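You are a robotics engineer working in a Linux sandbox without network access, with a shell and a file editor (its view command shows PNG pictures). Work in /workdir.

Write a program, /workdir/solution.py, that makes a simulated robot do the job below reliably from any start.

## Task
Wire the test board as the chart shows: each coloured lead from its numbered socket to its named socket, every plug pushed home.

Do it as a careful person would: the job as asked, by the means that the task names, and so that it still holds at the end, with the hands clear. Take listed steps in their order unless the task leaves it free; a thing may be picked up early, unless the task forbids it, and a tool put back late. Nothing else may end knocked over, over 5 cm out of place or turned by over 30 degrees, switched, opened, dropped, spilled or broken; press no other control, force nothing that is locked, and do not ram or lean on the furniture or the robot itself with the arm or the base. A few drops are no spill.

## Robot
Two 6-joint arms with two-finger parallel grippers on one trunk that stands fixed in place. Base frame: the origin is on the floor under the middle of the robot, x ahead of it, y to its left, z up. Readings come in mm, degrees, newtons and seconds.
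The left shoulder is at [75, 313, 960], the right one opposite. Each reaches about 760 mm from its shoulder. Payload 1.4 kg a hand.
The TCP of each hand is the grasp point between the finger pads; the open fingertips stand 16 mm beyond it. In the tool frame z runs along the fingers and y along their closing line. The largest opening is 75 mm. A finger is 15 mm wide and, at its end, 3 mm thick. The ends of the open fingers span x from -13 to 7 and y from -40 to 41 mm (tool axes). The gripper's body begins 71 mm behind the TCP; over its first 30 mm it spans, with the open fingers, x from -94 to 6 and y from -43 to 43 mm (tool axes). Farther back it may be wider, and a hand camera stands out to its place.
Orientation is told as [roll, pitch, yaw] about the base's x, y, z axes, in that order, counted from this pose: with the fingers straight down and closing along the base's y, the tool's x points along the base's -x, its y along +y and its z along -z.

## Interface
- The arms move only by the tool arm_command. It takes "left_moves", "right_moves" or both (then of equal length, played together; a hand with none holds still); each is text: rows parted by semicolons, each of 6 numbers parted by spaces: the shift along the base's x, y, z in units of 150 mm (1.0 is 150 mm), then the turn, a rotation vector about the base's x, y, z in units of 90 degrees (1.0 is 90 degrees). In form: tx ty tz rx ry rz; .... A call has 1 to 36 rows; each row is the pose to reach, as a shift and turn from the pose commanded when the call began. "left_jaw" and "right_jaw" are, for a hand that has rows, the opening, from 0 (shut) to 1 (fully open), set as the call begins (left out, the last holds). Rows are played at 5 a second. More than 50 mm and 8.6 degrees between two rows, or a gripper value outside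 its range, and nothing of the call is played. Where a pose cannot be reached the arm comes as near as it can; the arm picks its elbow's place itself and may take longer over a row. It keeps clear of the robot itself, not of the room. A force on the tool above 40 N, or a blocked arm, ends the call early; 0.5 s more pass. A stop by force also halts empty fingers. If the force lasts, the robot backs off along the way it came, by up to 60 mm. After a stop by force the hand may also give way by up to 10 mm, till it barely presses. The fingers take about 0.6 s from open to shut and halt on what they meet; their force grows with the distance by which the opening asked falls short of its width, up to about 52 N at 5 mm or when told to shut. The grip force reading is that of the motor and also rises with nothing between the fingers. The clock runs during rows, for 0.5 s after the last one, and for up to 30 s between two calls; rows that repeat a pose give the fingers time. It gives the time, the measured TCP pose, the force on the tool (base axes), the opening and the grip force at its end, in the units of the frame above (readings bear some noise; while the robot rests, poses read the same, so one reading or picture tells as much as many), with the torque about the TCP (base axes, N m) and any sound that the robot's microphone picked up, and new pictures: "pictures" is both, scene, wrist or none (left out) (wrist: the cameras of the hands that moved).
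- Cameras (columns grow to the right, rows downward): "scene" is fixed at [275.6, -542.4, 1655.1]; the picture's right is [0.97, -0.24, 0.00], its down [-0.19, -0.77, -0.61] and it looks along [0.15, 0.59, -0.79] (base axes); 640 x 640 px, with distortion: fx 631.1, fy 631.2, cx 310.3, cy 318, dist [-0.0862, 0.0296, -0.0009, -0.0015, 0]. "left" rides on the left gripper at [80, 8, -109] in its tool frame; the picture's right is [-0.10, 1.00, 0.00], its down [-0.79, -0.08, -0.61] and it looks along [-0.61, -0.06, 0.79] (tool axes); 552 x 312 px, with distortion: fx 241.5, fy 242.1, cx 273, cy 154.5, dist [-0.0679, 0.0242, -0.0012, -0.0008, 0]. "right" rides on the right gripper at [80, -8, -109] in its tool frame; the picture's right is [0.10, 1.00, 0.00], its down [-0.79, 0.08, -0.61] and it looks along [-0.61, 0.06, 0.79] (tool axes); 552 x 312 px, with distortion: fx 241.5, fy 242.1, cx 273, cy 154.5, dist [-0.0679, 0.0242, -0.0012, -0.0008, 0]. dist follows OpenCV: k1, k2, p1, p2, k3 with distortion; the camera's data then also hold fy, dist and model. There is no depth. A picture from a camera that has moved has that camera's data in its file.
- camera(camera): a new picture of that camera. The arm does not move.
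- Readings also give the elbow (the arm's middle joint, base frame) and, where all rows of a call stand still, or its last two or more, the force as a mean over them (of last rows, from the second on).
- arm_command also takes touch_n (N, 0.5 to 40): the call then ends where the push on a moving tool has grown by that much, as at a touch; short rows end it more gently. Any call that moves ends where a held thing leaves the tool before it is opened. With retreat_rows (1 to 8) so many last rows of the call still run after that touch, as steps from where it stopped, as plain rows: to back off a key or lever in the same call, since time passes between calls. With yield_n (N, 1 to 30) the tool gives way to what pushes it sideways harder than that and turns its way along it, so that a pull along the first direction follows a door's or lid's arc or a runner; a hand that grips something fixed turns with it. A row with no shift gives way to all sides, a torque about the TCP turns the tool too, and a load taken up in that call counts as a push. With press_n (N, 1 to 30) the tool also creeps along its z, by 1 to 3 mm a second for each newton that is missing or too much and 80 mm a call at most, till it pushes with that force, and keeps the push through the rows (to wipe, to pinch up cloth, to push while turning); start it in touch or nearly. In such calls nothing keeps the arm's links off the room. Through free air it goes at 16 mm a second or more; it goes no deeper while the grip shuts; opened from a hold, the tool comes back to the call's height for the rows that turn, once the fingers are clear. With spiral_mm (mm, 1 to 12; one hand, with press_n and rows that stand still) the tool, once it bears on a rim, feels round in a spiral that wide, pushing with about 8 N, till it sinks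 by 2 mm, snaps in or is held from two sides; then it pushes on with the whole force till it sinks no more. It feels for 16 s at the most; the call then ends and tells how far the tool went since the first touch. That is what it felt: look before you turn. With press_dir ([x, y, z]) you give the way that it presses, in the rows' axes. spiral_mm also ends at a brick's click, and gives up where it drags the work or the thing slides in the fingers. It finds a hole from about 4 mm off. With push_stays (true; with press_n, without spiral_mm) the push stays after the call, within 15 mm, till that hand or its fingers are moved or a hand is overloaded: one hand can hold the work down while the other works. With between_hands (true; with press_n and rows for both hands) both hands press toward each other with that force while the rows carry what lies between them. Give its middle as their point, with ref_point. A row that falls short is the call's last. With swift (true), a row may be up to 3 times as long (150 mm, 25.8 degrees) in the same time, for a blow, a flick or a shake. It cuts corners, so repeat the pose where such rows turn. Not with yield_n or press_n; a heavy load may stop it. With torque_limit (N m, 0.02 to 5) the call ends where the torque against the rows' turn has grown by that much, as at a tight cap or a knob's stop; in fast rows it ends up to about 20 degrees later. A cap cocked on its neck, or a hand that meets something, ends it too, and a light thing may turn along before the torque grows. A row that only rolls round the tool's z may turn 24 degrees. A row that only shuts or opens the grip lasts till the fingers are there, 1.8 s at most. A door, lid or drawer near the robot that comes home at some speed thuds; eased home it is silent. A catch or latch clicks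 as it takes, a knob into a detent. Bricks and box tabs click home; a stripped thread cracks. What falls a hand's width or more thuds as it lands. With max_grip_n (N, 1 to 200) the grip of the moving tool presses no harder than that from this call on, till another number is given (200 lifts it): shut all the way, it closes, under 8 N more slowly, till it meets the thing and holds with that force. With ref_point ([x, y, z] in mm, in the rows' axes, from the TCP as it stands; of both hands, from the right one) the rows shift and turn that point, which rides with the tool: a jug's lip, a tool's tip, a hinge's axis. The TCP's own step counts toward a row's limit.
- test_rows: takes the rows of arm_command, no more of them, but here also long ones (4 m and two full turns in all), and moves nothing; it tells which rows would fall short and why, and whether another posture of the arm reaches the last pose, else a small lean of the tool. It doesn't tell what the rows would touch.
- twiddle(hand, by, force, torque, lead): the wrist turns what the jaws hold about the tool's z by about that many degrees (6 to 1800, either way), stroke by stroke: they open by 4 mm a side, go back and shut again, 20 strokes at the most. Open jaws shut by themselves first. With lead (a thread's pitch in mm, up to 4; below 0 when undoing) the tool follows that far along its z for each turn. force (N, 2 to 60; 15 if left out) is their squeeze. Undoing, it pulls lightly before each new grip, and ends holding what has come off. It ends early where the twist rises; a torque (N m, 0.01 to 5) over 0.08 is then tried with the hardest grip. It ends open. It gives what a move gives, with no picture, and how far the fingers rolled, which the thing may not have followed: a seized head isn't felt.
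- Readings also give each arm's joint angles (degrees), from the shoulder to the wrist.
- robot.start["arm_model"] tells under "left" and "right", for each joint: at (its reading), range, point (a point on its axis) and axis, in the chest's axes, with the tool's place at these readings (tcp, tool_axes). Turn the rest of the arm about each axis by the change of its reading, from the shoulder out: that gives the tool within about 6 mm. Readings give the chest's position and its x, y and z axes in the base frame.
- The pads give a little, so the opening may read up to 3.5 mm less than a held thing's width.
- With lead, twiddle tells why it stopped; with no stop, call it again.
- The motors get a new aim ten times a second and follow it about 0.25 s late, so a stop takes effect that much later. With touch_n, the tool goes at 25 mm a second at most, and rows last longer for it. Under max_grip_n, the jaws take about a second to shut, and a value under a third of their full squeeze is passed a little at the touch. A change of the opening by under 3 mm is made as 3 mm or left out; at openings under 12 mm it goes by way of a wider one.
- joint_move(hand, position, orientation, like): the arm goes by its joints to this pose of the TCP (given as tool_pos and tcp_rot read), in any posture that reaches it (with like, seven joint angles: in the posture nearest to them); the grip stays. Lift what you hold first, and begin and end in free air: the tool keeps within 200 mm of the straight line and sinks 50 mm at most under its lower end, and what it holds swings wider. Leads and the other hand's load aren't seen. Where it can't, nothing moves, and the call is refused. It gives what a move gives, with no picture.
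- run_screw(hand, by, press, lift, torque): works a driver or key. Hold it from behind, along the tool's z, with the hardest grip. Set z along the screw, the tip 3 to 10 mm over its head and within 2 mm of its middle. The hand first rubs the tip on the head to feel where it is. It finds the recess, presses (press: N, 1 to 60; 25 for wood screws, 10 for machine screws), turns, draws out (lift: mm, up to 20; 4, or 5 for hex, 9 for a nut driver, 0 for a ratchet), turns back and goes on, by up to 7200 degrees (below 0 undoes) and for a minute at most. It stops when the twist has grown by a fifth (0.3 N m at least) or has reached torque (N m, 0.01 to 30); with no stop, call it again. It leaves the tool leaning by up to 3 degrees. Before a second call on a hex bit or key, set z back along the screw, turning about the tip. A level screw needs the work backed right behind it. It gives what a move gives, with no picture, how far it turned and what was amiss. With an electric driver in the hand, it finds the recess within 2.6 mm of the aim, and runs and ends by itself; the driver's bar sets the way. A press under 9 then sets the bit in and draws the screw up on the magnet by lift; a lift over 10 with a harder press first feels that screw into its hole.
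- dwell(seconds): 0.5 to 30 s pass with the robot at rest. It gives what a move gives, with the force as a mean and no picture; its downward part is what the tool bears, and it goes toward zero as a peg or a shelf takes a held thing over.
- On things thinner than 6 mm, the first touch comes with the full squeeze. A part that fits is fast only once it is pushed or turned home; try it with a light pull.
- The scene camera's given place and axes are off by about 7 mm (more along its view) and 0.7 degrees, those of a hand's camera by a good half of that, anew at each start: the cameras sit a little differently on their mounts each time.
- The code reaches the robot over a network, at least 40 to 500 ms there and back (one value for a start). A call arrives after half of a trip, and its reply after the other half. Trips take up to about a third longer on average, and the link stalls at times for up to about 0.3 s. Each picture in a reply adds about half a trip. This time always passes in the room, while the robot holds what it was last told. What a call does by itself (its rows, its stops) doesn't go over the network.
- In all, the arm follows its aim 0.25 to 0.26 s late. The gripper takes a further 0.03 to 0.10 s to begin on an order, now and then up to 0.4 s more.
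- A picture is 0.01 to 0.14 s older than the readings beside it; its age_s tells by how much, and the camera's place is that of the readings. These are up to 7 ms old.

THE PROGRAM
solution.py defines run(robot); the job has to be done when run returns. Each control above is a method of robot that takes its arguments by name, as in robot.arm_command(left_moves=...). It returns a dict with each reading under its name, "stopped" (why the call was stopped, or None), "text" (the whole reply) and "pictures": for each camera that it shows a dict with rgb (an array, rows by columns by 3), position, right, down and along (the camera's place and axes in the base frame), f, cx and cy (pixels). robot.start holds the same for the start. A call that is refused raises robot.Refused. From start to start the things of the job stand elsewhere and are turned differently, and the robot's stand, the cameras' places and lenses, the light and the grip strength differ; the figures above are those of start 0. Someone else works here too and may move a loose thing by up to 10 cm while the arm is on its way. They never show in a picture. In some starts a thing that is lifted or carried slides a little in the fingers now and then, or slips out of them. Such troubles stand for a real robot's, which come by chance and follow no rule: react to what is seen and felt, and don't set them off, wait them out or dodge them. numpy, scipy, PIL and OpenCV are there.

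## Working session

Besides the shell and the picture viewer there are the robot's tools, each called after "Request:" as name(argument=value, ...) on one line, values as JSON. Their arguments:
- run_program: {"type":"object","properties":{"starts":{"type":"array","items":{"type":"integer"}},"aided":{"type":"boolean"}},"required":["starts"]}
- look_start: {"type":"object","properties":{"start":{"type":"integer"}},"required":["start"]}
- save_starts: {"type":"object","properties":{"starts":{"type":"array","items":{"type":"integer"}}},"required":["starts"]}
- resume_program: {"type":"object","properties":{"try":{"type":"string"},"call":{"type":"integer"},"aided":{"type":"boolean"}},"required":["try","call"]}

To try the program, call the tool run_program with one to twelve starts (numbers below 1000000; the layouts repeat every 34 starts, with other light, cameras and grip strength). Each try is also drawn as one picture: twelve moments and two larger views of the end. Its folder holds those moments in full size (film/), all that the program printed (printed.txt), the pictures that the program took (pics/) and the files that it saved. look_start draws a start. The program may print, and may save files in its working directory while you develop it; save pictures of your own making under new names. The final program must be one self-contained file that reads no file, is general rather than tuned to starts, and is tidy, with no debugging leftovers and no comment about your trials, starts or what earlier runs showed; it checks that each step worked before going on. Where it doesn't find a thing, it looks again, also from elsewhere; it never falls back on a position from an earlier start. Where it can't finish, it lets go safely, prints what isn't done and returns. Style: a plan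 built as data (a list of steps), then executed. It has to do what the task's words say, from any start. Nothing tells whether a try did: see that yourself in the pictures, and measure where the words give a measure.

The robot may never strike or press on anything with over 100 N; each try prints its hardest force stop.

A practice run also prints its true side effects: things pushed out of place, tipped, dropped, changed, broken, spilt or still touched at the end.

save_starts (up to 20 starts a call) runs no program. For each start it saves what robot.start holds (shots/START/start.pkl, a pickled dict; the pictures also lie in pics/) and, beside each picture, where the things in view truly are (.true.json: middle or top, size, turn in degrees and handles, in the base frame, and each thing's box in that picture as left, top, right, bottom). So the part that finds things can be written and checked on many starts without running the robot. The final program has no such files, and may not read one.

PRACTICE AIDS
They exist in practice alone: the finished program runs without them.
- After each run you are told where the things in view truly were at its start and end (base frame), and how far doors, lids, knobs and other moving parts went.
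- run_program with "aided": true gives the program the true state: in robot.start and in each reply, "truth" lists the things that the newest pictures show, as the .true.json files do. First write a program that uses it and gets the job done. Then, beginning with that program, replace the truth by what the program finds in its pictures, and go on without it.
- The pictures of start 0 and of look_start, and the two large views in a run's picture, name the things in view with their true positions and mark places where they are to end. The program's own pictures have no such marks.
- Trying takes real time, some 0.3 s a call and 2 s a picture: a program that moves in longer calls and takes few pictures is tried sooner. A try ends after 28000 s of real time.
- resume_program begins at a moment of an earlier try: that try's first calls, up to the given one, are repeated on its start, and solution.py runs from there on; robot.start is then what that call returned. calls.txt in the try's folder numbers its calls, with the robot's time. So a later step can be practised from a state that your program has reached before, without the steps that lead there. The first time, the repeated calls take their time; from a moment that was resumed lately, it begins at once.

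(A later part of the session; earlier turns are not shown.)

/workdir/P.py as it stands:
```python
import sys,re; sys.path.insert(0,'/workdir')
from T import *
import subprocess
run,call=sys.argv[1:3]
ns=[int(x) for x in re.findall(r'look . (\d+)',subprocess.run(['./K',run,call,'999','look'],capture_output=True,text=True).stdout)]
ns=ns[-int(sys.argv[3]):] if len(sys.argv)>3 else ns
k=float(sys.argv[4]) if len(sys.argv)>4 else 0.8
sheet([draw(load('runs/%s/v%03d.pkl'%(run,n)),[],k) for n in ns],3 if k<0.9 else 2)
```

View /workdir/v/m1.png

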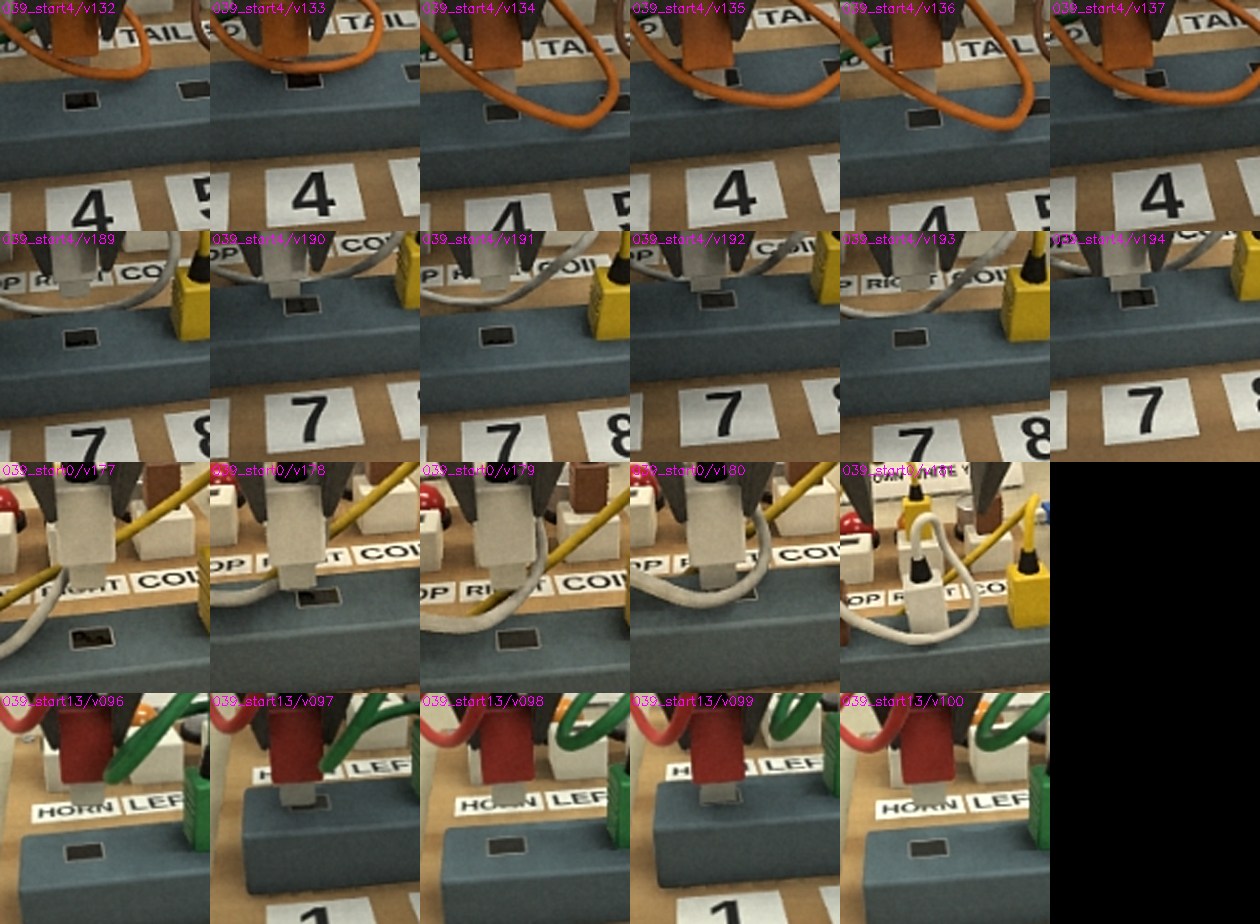

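```bash
cd /workdir; ./K 039_start4 1241 9 . 190; ./K 039_start0 1284 30 'look|held|near' 150;  ./K 039_start0 1311 30 'look|held|near' 150; python3 P.py 039_start0 1284 6 0.8
```

```text
mv l [410.6 189.7 830.5] [-0.3 -35.4 1] err [0.1 -0.2 2.1] F [-0.76 0.04 2] w 15
look l 217 [blue [428 181 812] -91 0 blue [386 45 977] -128 104]
held_plug 50.46 [9.6 0.6 27.2] slant 35.69 lean 0.69 centre [418.6 190.1 814.4]
fit_board 86.56 d [0.5 -0.5 -2.1]
mv l [410.3 196.1 820.8] [-1.2 -36.4 2.1] err [0.6 1.9 2.4] F [0.6 -0.6 0.1] w 15 stopped in row 8 right hand: the held thing left the tool; the commanded pose is now the [heard: thud]
mv l [409.3 194.3 818.1] [-1.2 -36.2 1.8] err [-0.4 0 0.4] F [-3 1.7 1.2] w 15
STEPFAILin blue thehas slipped in the right hand [plug_in feel_for_opening g lower move check_grips]
mv r [381.7 30.9 994.6] [-56 25.2 112.1] err [1.3 1.1 1.2] F [-0.01 -0.41 0.01] w 34.1
mv r [280.1 -429.9 1000.7] [-0.1 -0.5 -0.3] err [0.1 0.1 0.7] F [-2.78 0.99 -1.14] w 34.1
look r 213 [purple [364 12 1258] -112 99 purple [309 50 933] 75 4]
held_plug 23.68 [-10.8 -0.2 11.3] slant 90.17 lean 106.6 centre [363 17.7 1259.2]
look r 214 [purple [432 -15 1265] -142 81 purple [382 42 952] 55 2]
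held_plug 23.62 [-11.1 0 11.3] slant 90.92 lean 88.57 centre [432.9 -8.5 1266.8]
look l 215 [purple [432 -15 1265] -142 81 purple [384 42 952] 54 2]
plug_near 27.9 d [0.5 5 2.7] turn 0.91 [432.9 -3.3 1269.4] wide 60 lean 89
look l 216 [purple [432 -15 1266] -142 81 purple [388 43 952] 54 3]
plug_near 22.34 d [-0.6 -0.5 0.1] turn 1.35 [432.4 -3.7 1269.2] wide 61 lean 91
look l 217 [purple [433 -17 1267] -141 81 purple [388 42 954] 52 3]
plug_near 28.9 d [2.2 3.2 -0.9] turn 0.52 [435.9 -6.2 1266.7] wide 60 lean 88
look l 218 [purple [433 -17 1267] -141 81 purple [389 41 952] 56 3]
plug_near 23.24 d [-2.9 0.8 3.4] turn 1.23 [432.9 -5.4 1269.8] wide 61 lean 90
look l 219 [purple [433 -17 1266] -139 81 purple [388 39 952] 58 3]
plug_near 26.34 d [3.4 -1.2 8] turn 1.87 [437.5 -10.5 1275.6] wide 58 lean 87
look l 220 [purple [433 -17 1266] -139 81 purple [388 39 952] 58 3]
plug_near NONE
look r 221 [purple [432 -16 1266] -139 82 purple [387 40 952] 58 3]
held_plug 29.74 [-11.9 0.3 11.1] slant 90.56 lean 88.03 centre [433.3 -9.1 1267.5]
look r 222 [purple [432 -16 1266] -139 82 purple [386 39 951] 58 3]
held_plug 32.28 [-12.1 0.4 11.1] slant 90.13 lean 87.38 centre [432.6 -9.1 1267.5]
look l 223 [purple [432 -16 1266] -139 82 purple [386 39 952] 58 3]
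plug_near 25.63 d [3.7 2.4 -5.7] turn 1.56 [435.9 -6.5 1262.1] wide 60 lean 86
look l 224 [purple [432 -16 1266] -139 82 purple [386 39 952] 58 3]
plug_near NONE
```

View /workdir/v/m1.png

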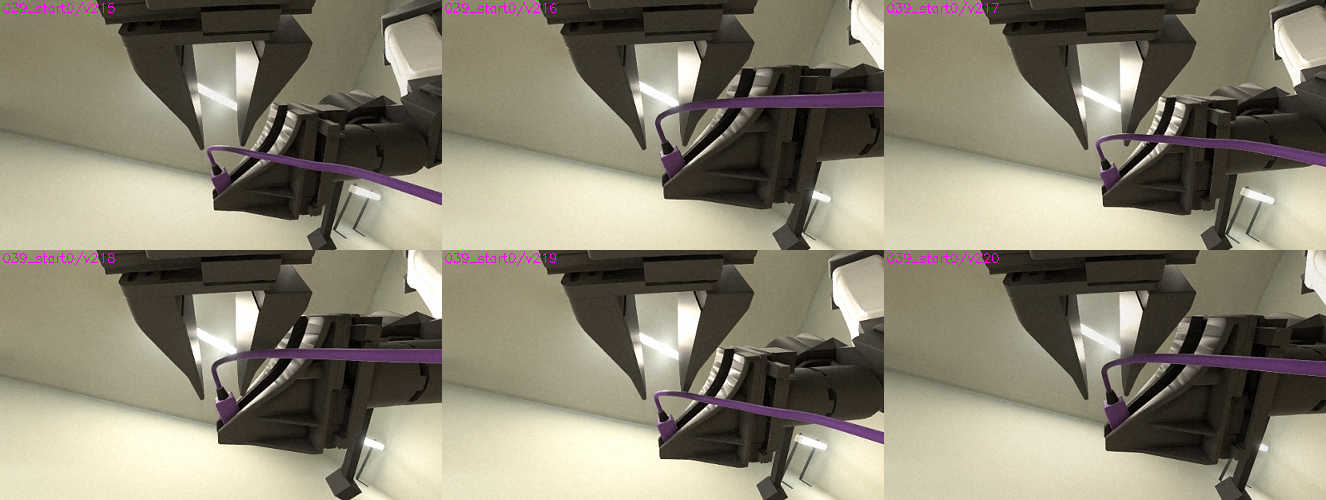

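```bash
cd /workdir; ls; wc -l src/*.py
```

```text
I
K
L
P.py
S
T.py
ba.py
ba_views.pkl
bak
boards.npy
build.sh
cal016.pkl
d1.txt
d2.txt
dry.py
e1.py
ed.py
ev_hang.py
exp.py
exp_wire.py
fails.py
firsts.py
hang_test.py
ins.py
ins2.py
ins3.py
kin.py
lib0.py
m.py
mont.py
paths.py
pics
runs
shots
show.sh
snaps.py
solution.py
src
start0
t.py
t1.py
t2.py
t3.py
touch_test.py
v
vm.py
   199 src/a_base.py
   271 src/b_fit.py
   279 src/c_see.py
   237 src/d_motion.py
   140 src/dev.py
    99 src/e_survey.py
   190 src/f_job.py
   177 src/g_pick.py
   184 src/h_pass.py
   160 src/i_plug.py
   114 src/j_plan.py
  2050 total
```

```bash
cd /workdir; cat src/a_base.py src/d_motion.py
```

```text
"""Wires the test board as its chart shows.

Lengths are in mm, angles in degrees, forces in N, all in the robot's base frame unless told.
"""
import itertools
import time
from collections import namedtuple

import cv2
import numpy as np
from scipy.optimize import least_squares, linear_sum_assignment
from scipy.spatial.transform import Rotation
from scipy.special import ndtr

HANDS = ("left", "right")
SIDE = {"left": 1, "right": -1}
OTHER = {"left": "right", "right": "left"}
UP = np.array([0.0, 0.0, 1.0])
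TABLE_Z = 740.0

Pose = namedtuple("Pose", "p R")


class Failed(Exception):
    """A step did not do what it should."""


# ---------------------------------------------------------------- geometry

def unit(v):
    v = np.asarray(v, float)
    return v / np.maximum(np.linalg.norm(v, axis=-1, keepdims=True), 1e-9)


def dist(a, b=0.0):
    return np.linalg.norm(np.asarray(a, float) - b, axis=-1)


def wrap(angle, period=360.0):
    return (angle + period / 2) % period - period / 2


def heading(v):
    return np.degrees(np.arctan2(v[1], v[0]))


def rx(a):
    c, s = np.cos(np.radians(a)), np.sin(np.radians(a))
    return np.array([[1, 0, 0], [0, c, -s], [0, s, c]])


def ry(a):
    c, s = np.cos(np.radians(a)), np.sin(np.radians(a))
    return np.array([[c, 0, s], [0, 1, 0], [-s, 0, c]])


def rz(a):
    c, s = np.cos(np.radians(a)), np.sin(np.radians(a))
    return np.array([[c, -s, 0], [s, c, 0], [0, 0, 1]])


def rotvec(R):
    return Rotation.from_matrix(R).as_rotvec()


def rotmat(v):
    return Rotation.from_rotvec(v).as_matrix()


def angle_of(R):
    return np.degrees(np.arccos(np.clip((np.trace(R) - 1) / 2, -1, 1)))


def place(pose, points):
    """Points given in the frame of a pose, in the outer frame."""
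    return pose.p + np.asarray(points, float) @ pose.R.T


def compose(a, b):
    return Pose(a.p + a.R @ b.p, a.R @ b.R)


def inverse(a):
    return Pose(-a.R.T @ a.p, a.R.T)


def shifted(pose, by):
    return Pose(pose.p + by, pose.R)


DOWN = np.diag([-1.0, 1.0, -1.0])


def pointing(yaw, tilt):
    """Tool axes with the fingers raised by tilt from straight down toward yaw, camera below."""
    return rz(yaw) @ ry(-tilt) @ DOWN


# ---------------------------------------------------------------- the arms

JOINT_RANGE = np.array([[-148, 173], [-88, 118], [14, 175], [-88, 88], [2, 178], [-118, 118]], float)
JOINT_STIFFNESS = np.array([200.0, 400.0, 200.0, 15.0, 15.0, 15.0])  # N m per radian
UPPER_ARM, FOREARM, WRIST_DROP = 264.0, np.array([245.0, 0.0, 60.0]), 74.0
WRIST_TO_TCP = np.array([44.0, 0.0, 166.3])


def shoulder(hand):
    return np.array([60.0, 300.0 * SIDE[hand], 960.0])


def forward(hand, q):
    """The tool's pose, and each joint's axis and place, at joint angles q."""
    s = SIDE[hand]
    swing = rz(-s * q[0])
    p2 = shoulder(hand) + 20 * swing[:, 0]
    p3 = p2 + UPPER_ARM * (swing @ ry(q[1]))[:, 2]
    p4 = p3 + swing @ ry(q[1] + q[2] - 90) @ FOREARM
    r4 = swing @ ry(q[1] + q[2] + q[3] - 180)
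    wrist = p4 - WRIST_DROP * r4[:, 2]
    r5 = r4 @ rx(s * (q[4] - 90))
    R = r5 @ rz(s * q[5]) @ DOWN
    axes = np.array([-s * UP, swing[:, 1], swing[:, 1], swing[:, 1], s * r4[:, 0], s * r5[:, 2]])
    return Pose(wrist + R @ WRIST_TO_TCP, R), axes, np.array([shoulder(hand), p2, p3, p4, wrist, wrist])


def joints(hand, pose):
    """Joint angles for a tool pose, and a number above 0 if it is too far away."""
    s = SIDE[hand]
    d = pose.p - pose.R @ WRIST_TO_TCP - shoulder(hand)
    azimuth = heading(d)
    m = rz(-azimuth) @ pose.R @ DOWN
    pitch = -np.arctan2(m[0, 2], m[2, 2])
    lean, roll = np.degrees([-np.arcsin(np.clip(m[1, 2], -1, 1)), np.arctan2(m[1, 0], m[1, 1])])
    r = np.hypot(d[0], d[1]) - 20 - WRIST_DROP * np.sin(pitch)
    z = d[2] + WRIST_DROP * np.cos(pitch)
    fore = dist(FOREARM)
    cosine = (r * r + z * z - UPPER_ARM ** 2 - fore ** 2) / (2 * UPPER_ARM * fore)
    bend = np.arccos(np.clip(cosine, -1, 1))
    q2 = np.degrees(np.arctan2(r, z) - np.arctan2(fore * np.sin(bend), UPPER_ARM + fore * np.cos(bend)))
    q3 = np.degrees(bend + np.arctan2(FOREARM[2], FOREARM[0]))
    q = np.array([-s * azimuth, q2, q3, 180 - np.degrees(pitch) - q2 - q3, 90 + s * lean, s * roll])
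    return q, max(cosine - 1, 0.0)


# ---------------------------------------------------------------- pictures

class View:
    """One picture with its camera."""

    def __init__(self, picture, pose, white=None):
        self.pose, self.white = pose, white
        self.rgb = np.asarray(picture["rgb"], np.float32)
        self.focal = np.array([picture["f"], picture.get("fy", picture["f"])], float)
        self.centre = np.array([picture["cx"], picture["cy"]], float)
        self.dist = np.asarray(picture.get("dist", np.zeros(5)), float)
        self.covered = np.zeros(self.rgb.shape[:2], np.uint8)

    def pixels(self, points):
        """Where points show; those behind or far beside the camera land outside the picture."""
        c = (np.asarray(points, float) - self.pose.p) @ self.pose.R
        depth = np.maximum(c[..., 2], 1e-3)
        x, y = np.clip(c[..., 0] / depth, -2, 2), np.clip(c[..., 1] / depth, -2, 2)
        k1, k2, p1, p2, k3 = self.dist
        r2 = x * x + y * y
        gain = 1 + r2 * (k1 + r2 * (k2 + r2 * k3))
        u = x * gain + 2 * p1 * x * y + p2 * (r2 + 2 * x * x)
        v = y * gain + p1 * (r2 + 2 * y * y) + 2 * p2 * x * y
        return np.stack([u, v], -1) * self.focal + self.centre

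    def rays(self, pixels):
        pixels = np.asarray(pixels, float)
        K = np.array([[self.focal[0], 0, self.centre[0]], [0, self.focal[1], self.centre[1]], [0, 0, 1]])
        flat = cv2.undistortPoints(pixels.reshape(-1, 1, 2), K, self.dist)[:, 0]
        return unit(np.c_[flat, np.ones(len(flat))] @ self.pose.R.T).reshape(pixels.shape[:-1] + (3,))

    def inside(self, pixels, margin=0.0):
        size = np.array(self.rgb.shape[1::-1])
        return ((pixels >= margin) & (pixels <= size - 1 - margin)).all(-1)

    def cover(self, corners):
        """Leaves out the part of the picture that a solid with these corners covers."""
        cv2.fillConvexPoly(self.covered, cv2.convexHull(self.pixels(corners).round().astype(np.int32)), 1)

    def cover_box(self, frame, low, high):
        corners = place(frame, np.stack(np.meshgrid(*np.linspace(low, high, 7).T), -1).reshape(-1, 3))
        near = self.inside(self.pixels(corners), -100)
        if near.any():
            self.cover(corners[near])

    def shows(self, pixels):
        return self.inside(pixels, 1) & (self.sample(pixels, self.covered) == 0)

    def sample(self, pixels, image=None):
        image = self.rgb if image is None else image
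        flat = np.asarray(pixels, np.float32).reshape(-1, 2)
        grid = np.zeros((len(flat) // 1024 + 1, 1024, 2), np.float32)
        grid.reshape(-1, 2)[:len(flat)] = flat
        values = cv2.remap(image, grid, None, cv2.INTER_LINEAR, borderMode=cv2.BORDER_REPLICATE)
        return values.reshape((-1,) + image.shape[2:])[:len(flat)].reshape(pixels.shape[:-1] + image.shape[2:])


# ---------------------------------------------------------------- motion

# Balls (x, y, z, radius) that cover the gripper in the tool's frame; a finger's y counts from its pad.
FINGER_BALLS = np.array([(-2, 1.5, 9, 7.5), (-6, 3, -4, 11), (-11, 6, -20, 16), (-14, 10, -44, 22), (-42, 8, -46, 17),
                         (-72, 8, -58, 18)], float)
PALM_BALLS = np.array([(x, y, -82, 30) for x in (-18, -70) for y in (-22, 22)] +
                      [(-44, 0, -120, 35), (-44, 0, -166, 42), (92, 0, -120, 22), (55, 0, -112, 12), (20, 0, -110, 15)], float)
WORLD = Pose(np.zeros(3), np.eye(3))
FURNITURE = {"table": (WORLD, (-500, -2000, 0), (2000, 2000, TABLE_Z)), "stand": (WORLD, (-500, -480, 840), (150, 480, 900))}
CLEAR = 25.0


def between(hand, start, goal, part, by_joints):
    if by_joints:
        first, last = joints(hand, start)[0], joints(hand, goal)[0]
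        return forward(hand, first + (last - first) * part)[0]
    return Pose(start.p + (goal.p - start.p) * part, rotmat(rotvec(goal.R @ start.R.T) * part) @ start.R)


def gap(first, second):
    return (dist(first[:, None, :3], second[:, :3]) - first[:, 3:] - second[:, 3]).min()


class Arm:
    """What is known of one arm: its joint offsets, its flex under its weight, its camera's mount, its load."""

    def __init__(self, hand):
        self.hand = hand
        self.offset, self.flex = np.zeros(6), np.zeros(6)
        self.mount = self.seen_mount = self.white = None
        self.hanging = np.zeros(3)  # from the fingers to the free end of a lead

    def balls(self, pose, width):
        """Balls that cover the arm and the lead that hangs from it."""
        _, axes, (_, upper, elbow, fore, wrist, _) = forward(self.hand, joints(self.hand, pose)[0])
        motor = SIDE[self.hand] * axes[4]
        finger = FINGER_BALLS + [0, width / 2, 0, 0]
        gripper = np.r_[finger, finger * [1, -1, 1, 1], PALM_BALLS]
        parts = np.linspace(0, 1, 6)[:, None]
        links = np.r_[upper + parts[1:] * (elbow - upper), elbow + parts * (fore - elbow),
                      [(fore + wrist) / 2 + 35 * motor, wrist + 68 * motor]]
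        lead = pose.p + np.arange(dist(self.hanging), 70, -30)[:, None] * unit(self.hanging)
        return np.r_[np.c_[place(pose, gripper[:, :3]), gripper[:, 3]], np.c_[links, [48] * 5 + [53] * 5 + [50, 50, 44]],
                     np.c_[lead, np.full(len(lead), 15)]]

    def slip(self, q):
        """How far the joints truly are beyond their readings."""
        tool, axes, places = forward(self.hand, q)
        lever = (axes * np.cross(place(tool, [0, 0, -120]) - places, -UP)).sum(1)
        return self.offset + self.flex * lever / 300

    def true(self, read):
        q = joints(self.hand, read)[0]
        return forward(self.hand, q + self.slip(q))[0]

    def command(self, pose):
        q = joints(self.hand, pose)[0]
        return forward(self.hand, q - self.slip(q - self.offset))[0]

    def room(self, *poses):
        """The least room left to a joint's limit at these poses; below 0 if one is out of reach."""
        least = np.inf
        for pose in poses:
            q, excess = joints(self.hand, pose)
            q = q - self.offset
            least = min(least, (q - JOINT_RANGE[:, 0]).min(), (JOINT_RANGE[:, 1] - q).min(), -50 * excess or np.inf)
        return least


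class Arms:
    """Drives both arms. Poses given and returned are true ones, as far as the arms' errors are known."""

    def __init__(self, robot):
        self.robot = robot
        self.readings = dict(robot.start)
        self.arm = {hand: Arm(hand) for hand in HANDS}
        self.sent = {hand: self.read(hand) for hand in HANDS}
        self.adrift = set()  # hands whose aim is in doubt since a stop
        self.boxes = dict(FURNITURE)
        self.slack = lambda poses: np.inf  # of whatever ties the hands
        self.chance = np.random.default_rng(0)

    def read(self, hand):
        turn = Rotation.from_euler("xyz", self.readings[hand + "_tcp_rot"], degrees=True)
        return Pose(np.array(self.readings[hand + "_tool_pos"], float), turn.as_matrix() @ DOWN)

    def pose(self, hand):
        return self.arm[hand].true(self.read(hand))

    def aim(self, hand):
        return self.arm[hand].true(self.sent[hand])

    def width(self, hand):
        return self.readings[hand + "_gripper_width"]

    def look(self, hand):
        reply = self.robot.camera(camera=hand)
        self.readings.update(reply)
        picture, arm = reply["pictures"][hand], self.arm[hand]
        if arm.mount is None:
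            camera = Pose(np.array(picture["position"], float),
                          np.array([picture["right"], picture["down"], picture["along"]], float).T)
            arm.mount = arm.seen_mount = fit_mount([picture], compose(inverse(self.read(hand)), camera))
        view = View(picture, compose(self.pose(hand), arm.mount), arm.white)
        view.covered = hand_mask(view, self.pose(hand), self.width(hand))
        return view

    def play(self, paths, opening=None, **options):
        """Runs rows of poses, one list for each moving hand; tells whether all were played."""
        paths = {hand: [self.arm[hand].command(pose) for pose in path] for hand, path in paths.items()}
        for first in range(0, len(next(iter(paths.values()))), 24):
            request = {}
            for hand, path in paths.items():
                start = self.sent[hand]
                rows = [np.r_[(pose.p - start.p) / 150, rotvec(pose.R @ start.R.T) / (np.pi / 2)]
                        for pose in path[first:first + 24]]
                request[hand + "_moves"] = "; ".join(" ".join(f"{v:.5f}" for v in row) for row in rows)
                if opening and hand in opening and first == 0:
                    request[hand + "_jaw"] = min(opening[hand] / OPEN, 1.0)
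            reply = self.robot.arm_command(**request, **options)
            self.readings.update(reply)
            short = reply["stopped"] or "out of reach" in reply["text"]
            for hand, path in paths.items():
                self.sent[hand] = self.read(hand) if short else path[first:first + 24][-1]
            if short:
                self.adrift.update(paths)
                return False
        return True

    def move(self, goals, by_joints=False, step=40.0, rest=0, **options):
        """Takes hands to their goals along a straight line, or evenly in their joints."""
        count = 1
        while True:
            paths = {hand: [between(hand, self.aim(hand), goal, k / count, by_joints) for k in range(count + 1)]
                     for hand, goal in goals.items()}
            excess = max(max(dist(b.p, a.p) / step, angle_of(b.R @ a.R.T) / min(7.5, step / 5))
                         for path in paths.values() for a, b in zip(path, path[1:]))
            if excess <= 1:
                return self.play({hand: path[1:] + path[-1:] * rest for hand, path in paths.items()}, **options)
            count = max(count + 1, int(count * excess))

    def margin(self, poses, nearer=None):
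        """The room that is left, in mm, if hands stood at these poses: to joint limits, things and each other.

        nearer tells by how much the hands may come nearer than usual to a named box, or to each other.
        """
        nearer = nearer or {}
        least = min(4 * self.arm[hand].room(pose) for hand, pose in poses.items())
        if least < 0:
            return least - 100
        both = {hand: poses[hand] if hand in poses else self.aim(hand) for hand in HANDS}
        least = min(least, self.slack(both))
        balls = {hand: self.arm[hand].balls(both[hand], self.width(hand)) for hand in HANDS}
        moved = np.concatenate([balls[hand] for hand in poses])
        for name, (frame, low, high) in self.boxes.items():
            local = (moved[:, :3] - frame.p) @ frame.R
            least = min(least, (dist(local, np.clip(local, low, high)) - moved[:, 3]).min() + nearer.get(name, 0))
        return min(least, gap(*balls.values()) + nearer.get("hands", 0))

    def travel(self, goals, step=40.0, **nearer):
        """Takes hands to their goals round all obstacles."""
        def margin(poses):
            return self.margin(poses, nearer)

        def way(first, last):
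            """Whether the straight way (False) or that by joints (True) is free; None if neither is."""
            length = max(dist(first[h].p, last[h].p) + 3 * angle_of(first[h].R @ last[h].R.T) for h in goals)
            parts = sorted(np.linspace(0, 1, int(length / 25) + 3), key=lambda part: abs(part - 0.5))
            for by_joints in (False, True):
                if all(margin({h: between(h, first[h], last[h], part, by_joints) for h in goals}) > need for part in parts):
                    return by_joints
            return None

        def detours():
            yield []
            for rise in (60, 120, 200):
                yield [{hand: shifted(poses[hand], rise * UP) for hand in goals} for poses in (start, goals)]
            for size in np.linspace(0.2, 2.0, 600):
                yield [{hand: Pose(middle.p + size * self.chance.normal([0, 30 * SIDE[hand], 20], 60),
                                   rotmat(self.chance.normal(0, 0.2 * size, 3)) @ middle.R)
                        for hand in goals for middle in [between(hand, start[hand], goals[hand], part, True)]}
                       for part in np.sort(self.chance.random(self.chance.integers(1, 3)))]

        start = {hand: self.aim(hand) for hand in goals}
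        need = min(CLEAR, margin(start) - 4, margin(goals) - 4)
        if margin(goals) < 0:
            raise Failed("a pose is out of reach")
        for stops in detours():
            legs = list(zip([start] + stops, stops + [goals]))
            if all(margin(stop) > need for stop in stops) and all(way(*leg) is not None for leg in legs):
                if not all(self.move(leg[1], way(*leg), step, 2 * (leg[1] is goals)) for leg in legs):
                    raise Failed("an arm was stopped on its way")
                return self.realign(goals)
        raise Failed("no free way was found")

    def realign(self, goals):
        """A stop under load leaves the robot's own aim off the one that is kept here; in free air that shows."""
        for hand in self.adrift & set(goals):
            self.adrift.remove(hand)
            self.wait(0.5)
            self.sent[hand] = self.read(hand)
            self.move({hand: goals[hand]}, rest=1)

    def best(self, options, enough=CLEAR, at_least=0.0, **nearer):
        """Of options in order of liking, each a list of hand poses, the first with enough room, else the roomiest."""
        most, choice = at_least, None
        for option in options:
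            least = np.inf
            for poses in option:
                least = min(least, self.margin(poses, nearer))
                if least <= most:
                    break
            if least > most:
                most, choice = least, option
            if most >= enough:
                break
        if choice is None:
            raise Failed("no pose with room enough was found")
        return choice

    def wait(self, seconds):
        self.readings.update(self.robot.dwell(seconds=seconds))

    def grip(self, hand, width, force=200, rows=4):
        self.play({hand: [self.aim(hand)] * rows}, opening={hand: width}, max_grip_n=force)
        return self.width(hand)

    def settle(self, hand, goal, within=0.6, tries=4):
        """Works against the joints' friction and sag until the tool reads at its goal."""
        for _ in range(tries):
            here, aim = self.pose(hand), self.aim(hand)
            if dist(goal.p, here.p) < within and angle_of(goal.R @ here.R.T) < 2 * within:
                break
            turn = rotmat(0.7 * rotvec(goal.R @ here.R.T))
            self.move({hand: Pose(aim.p + 0.9 * (goal.p - here.p), turn @ aim.R)}, rest=2)
```

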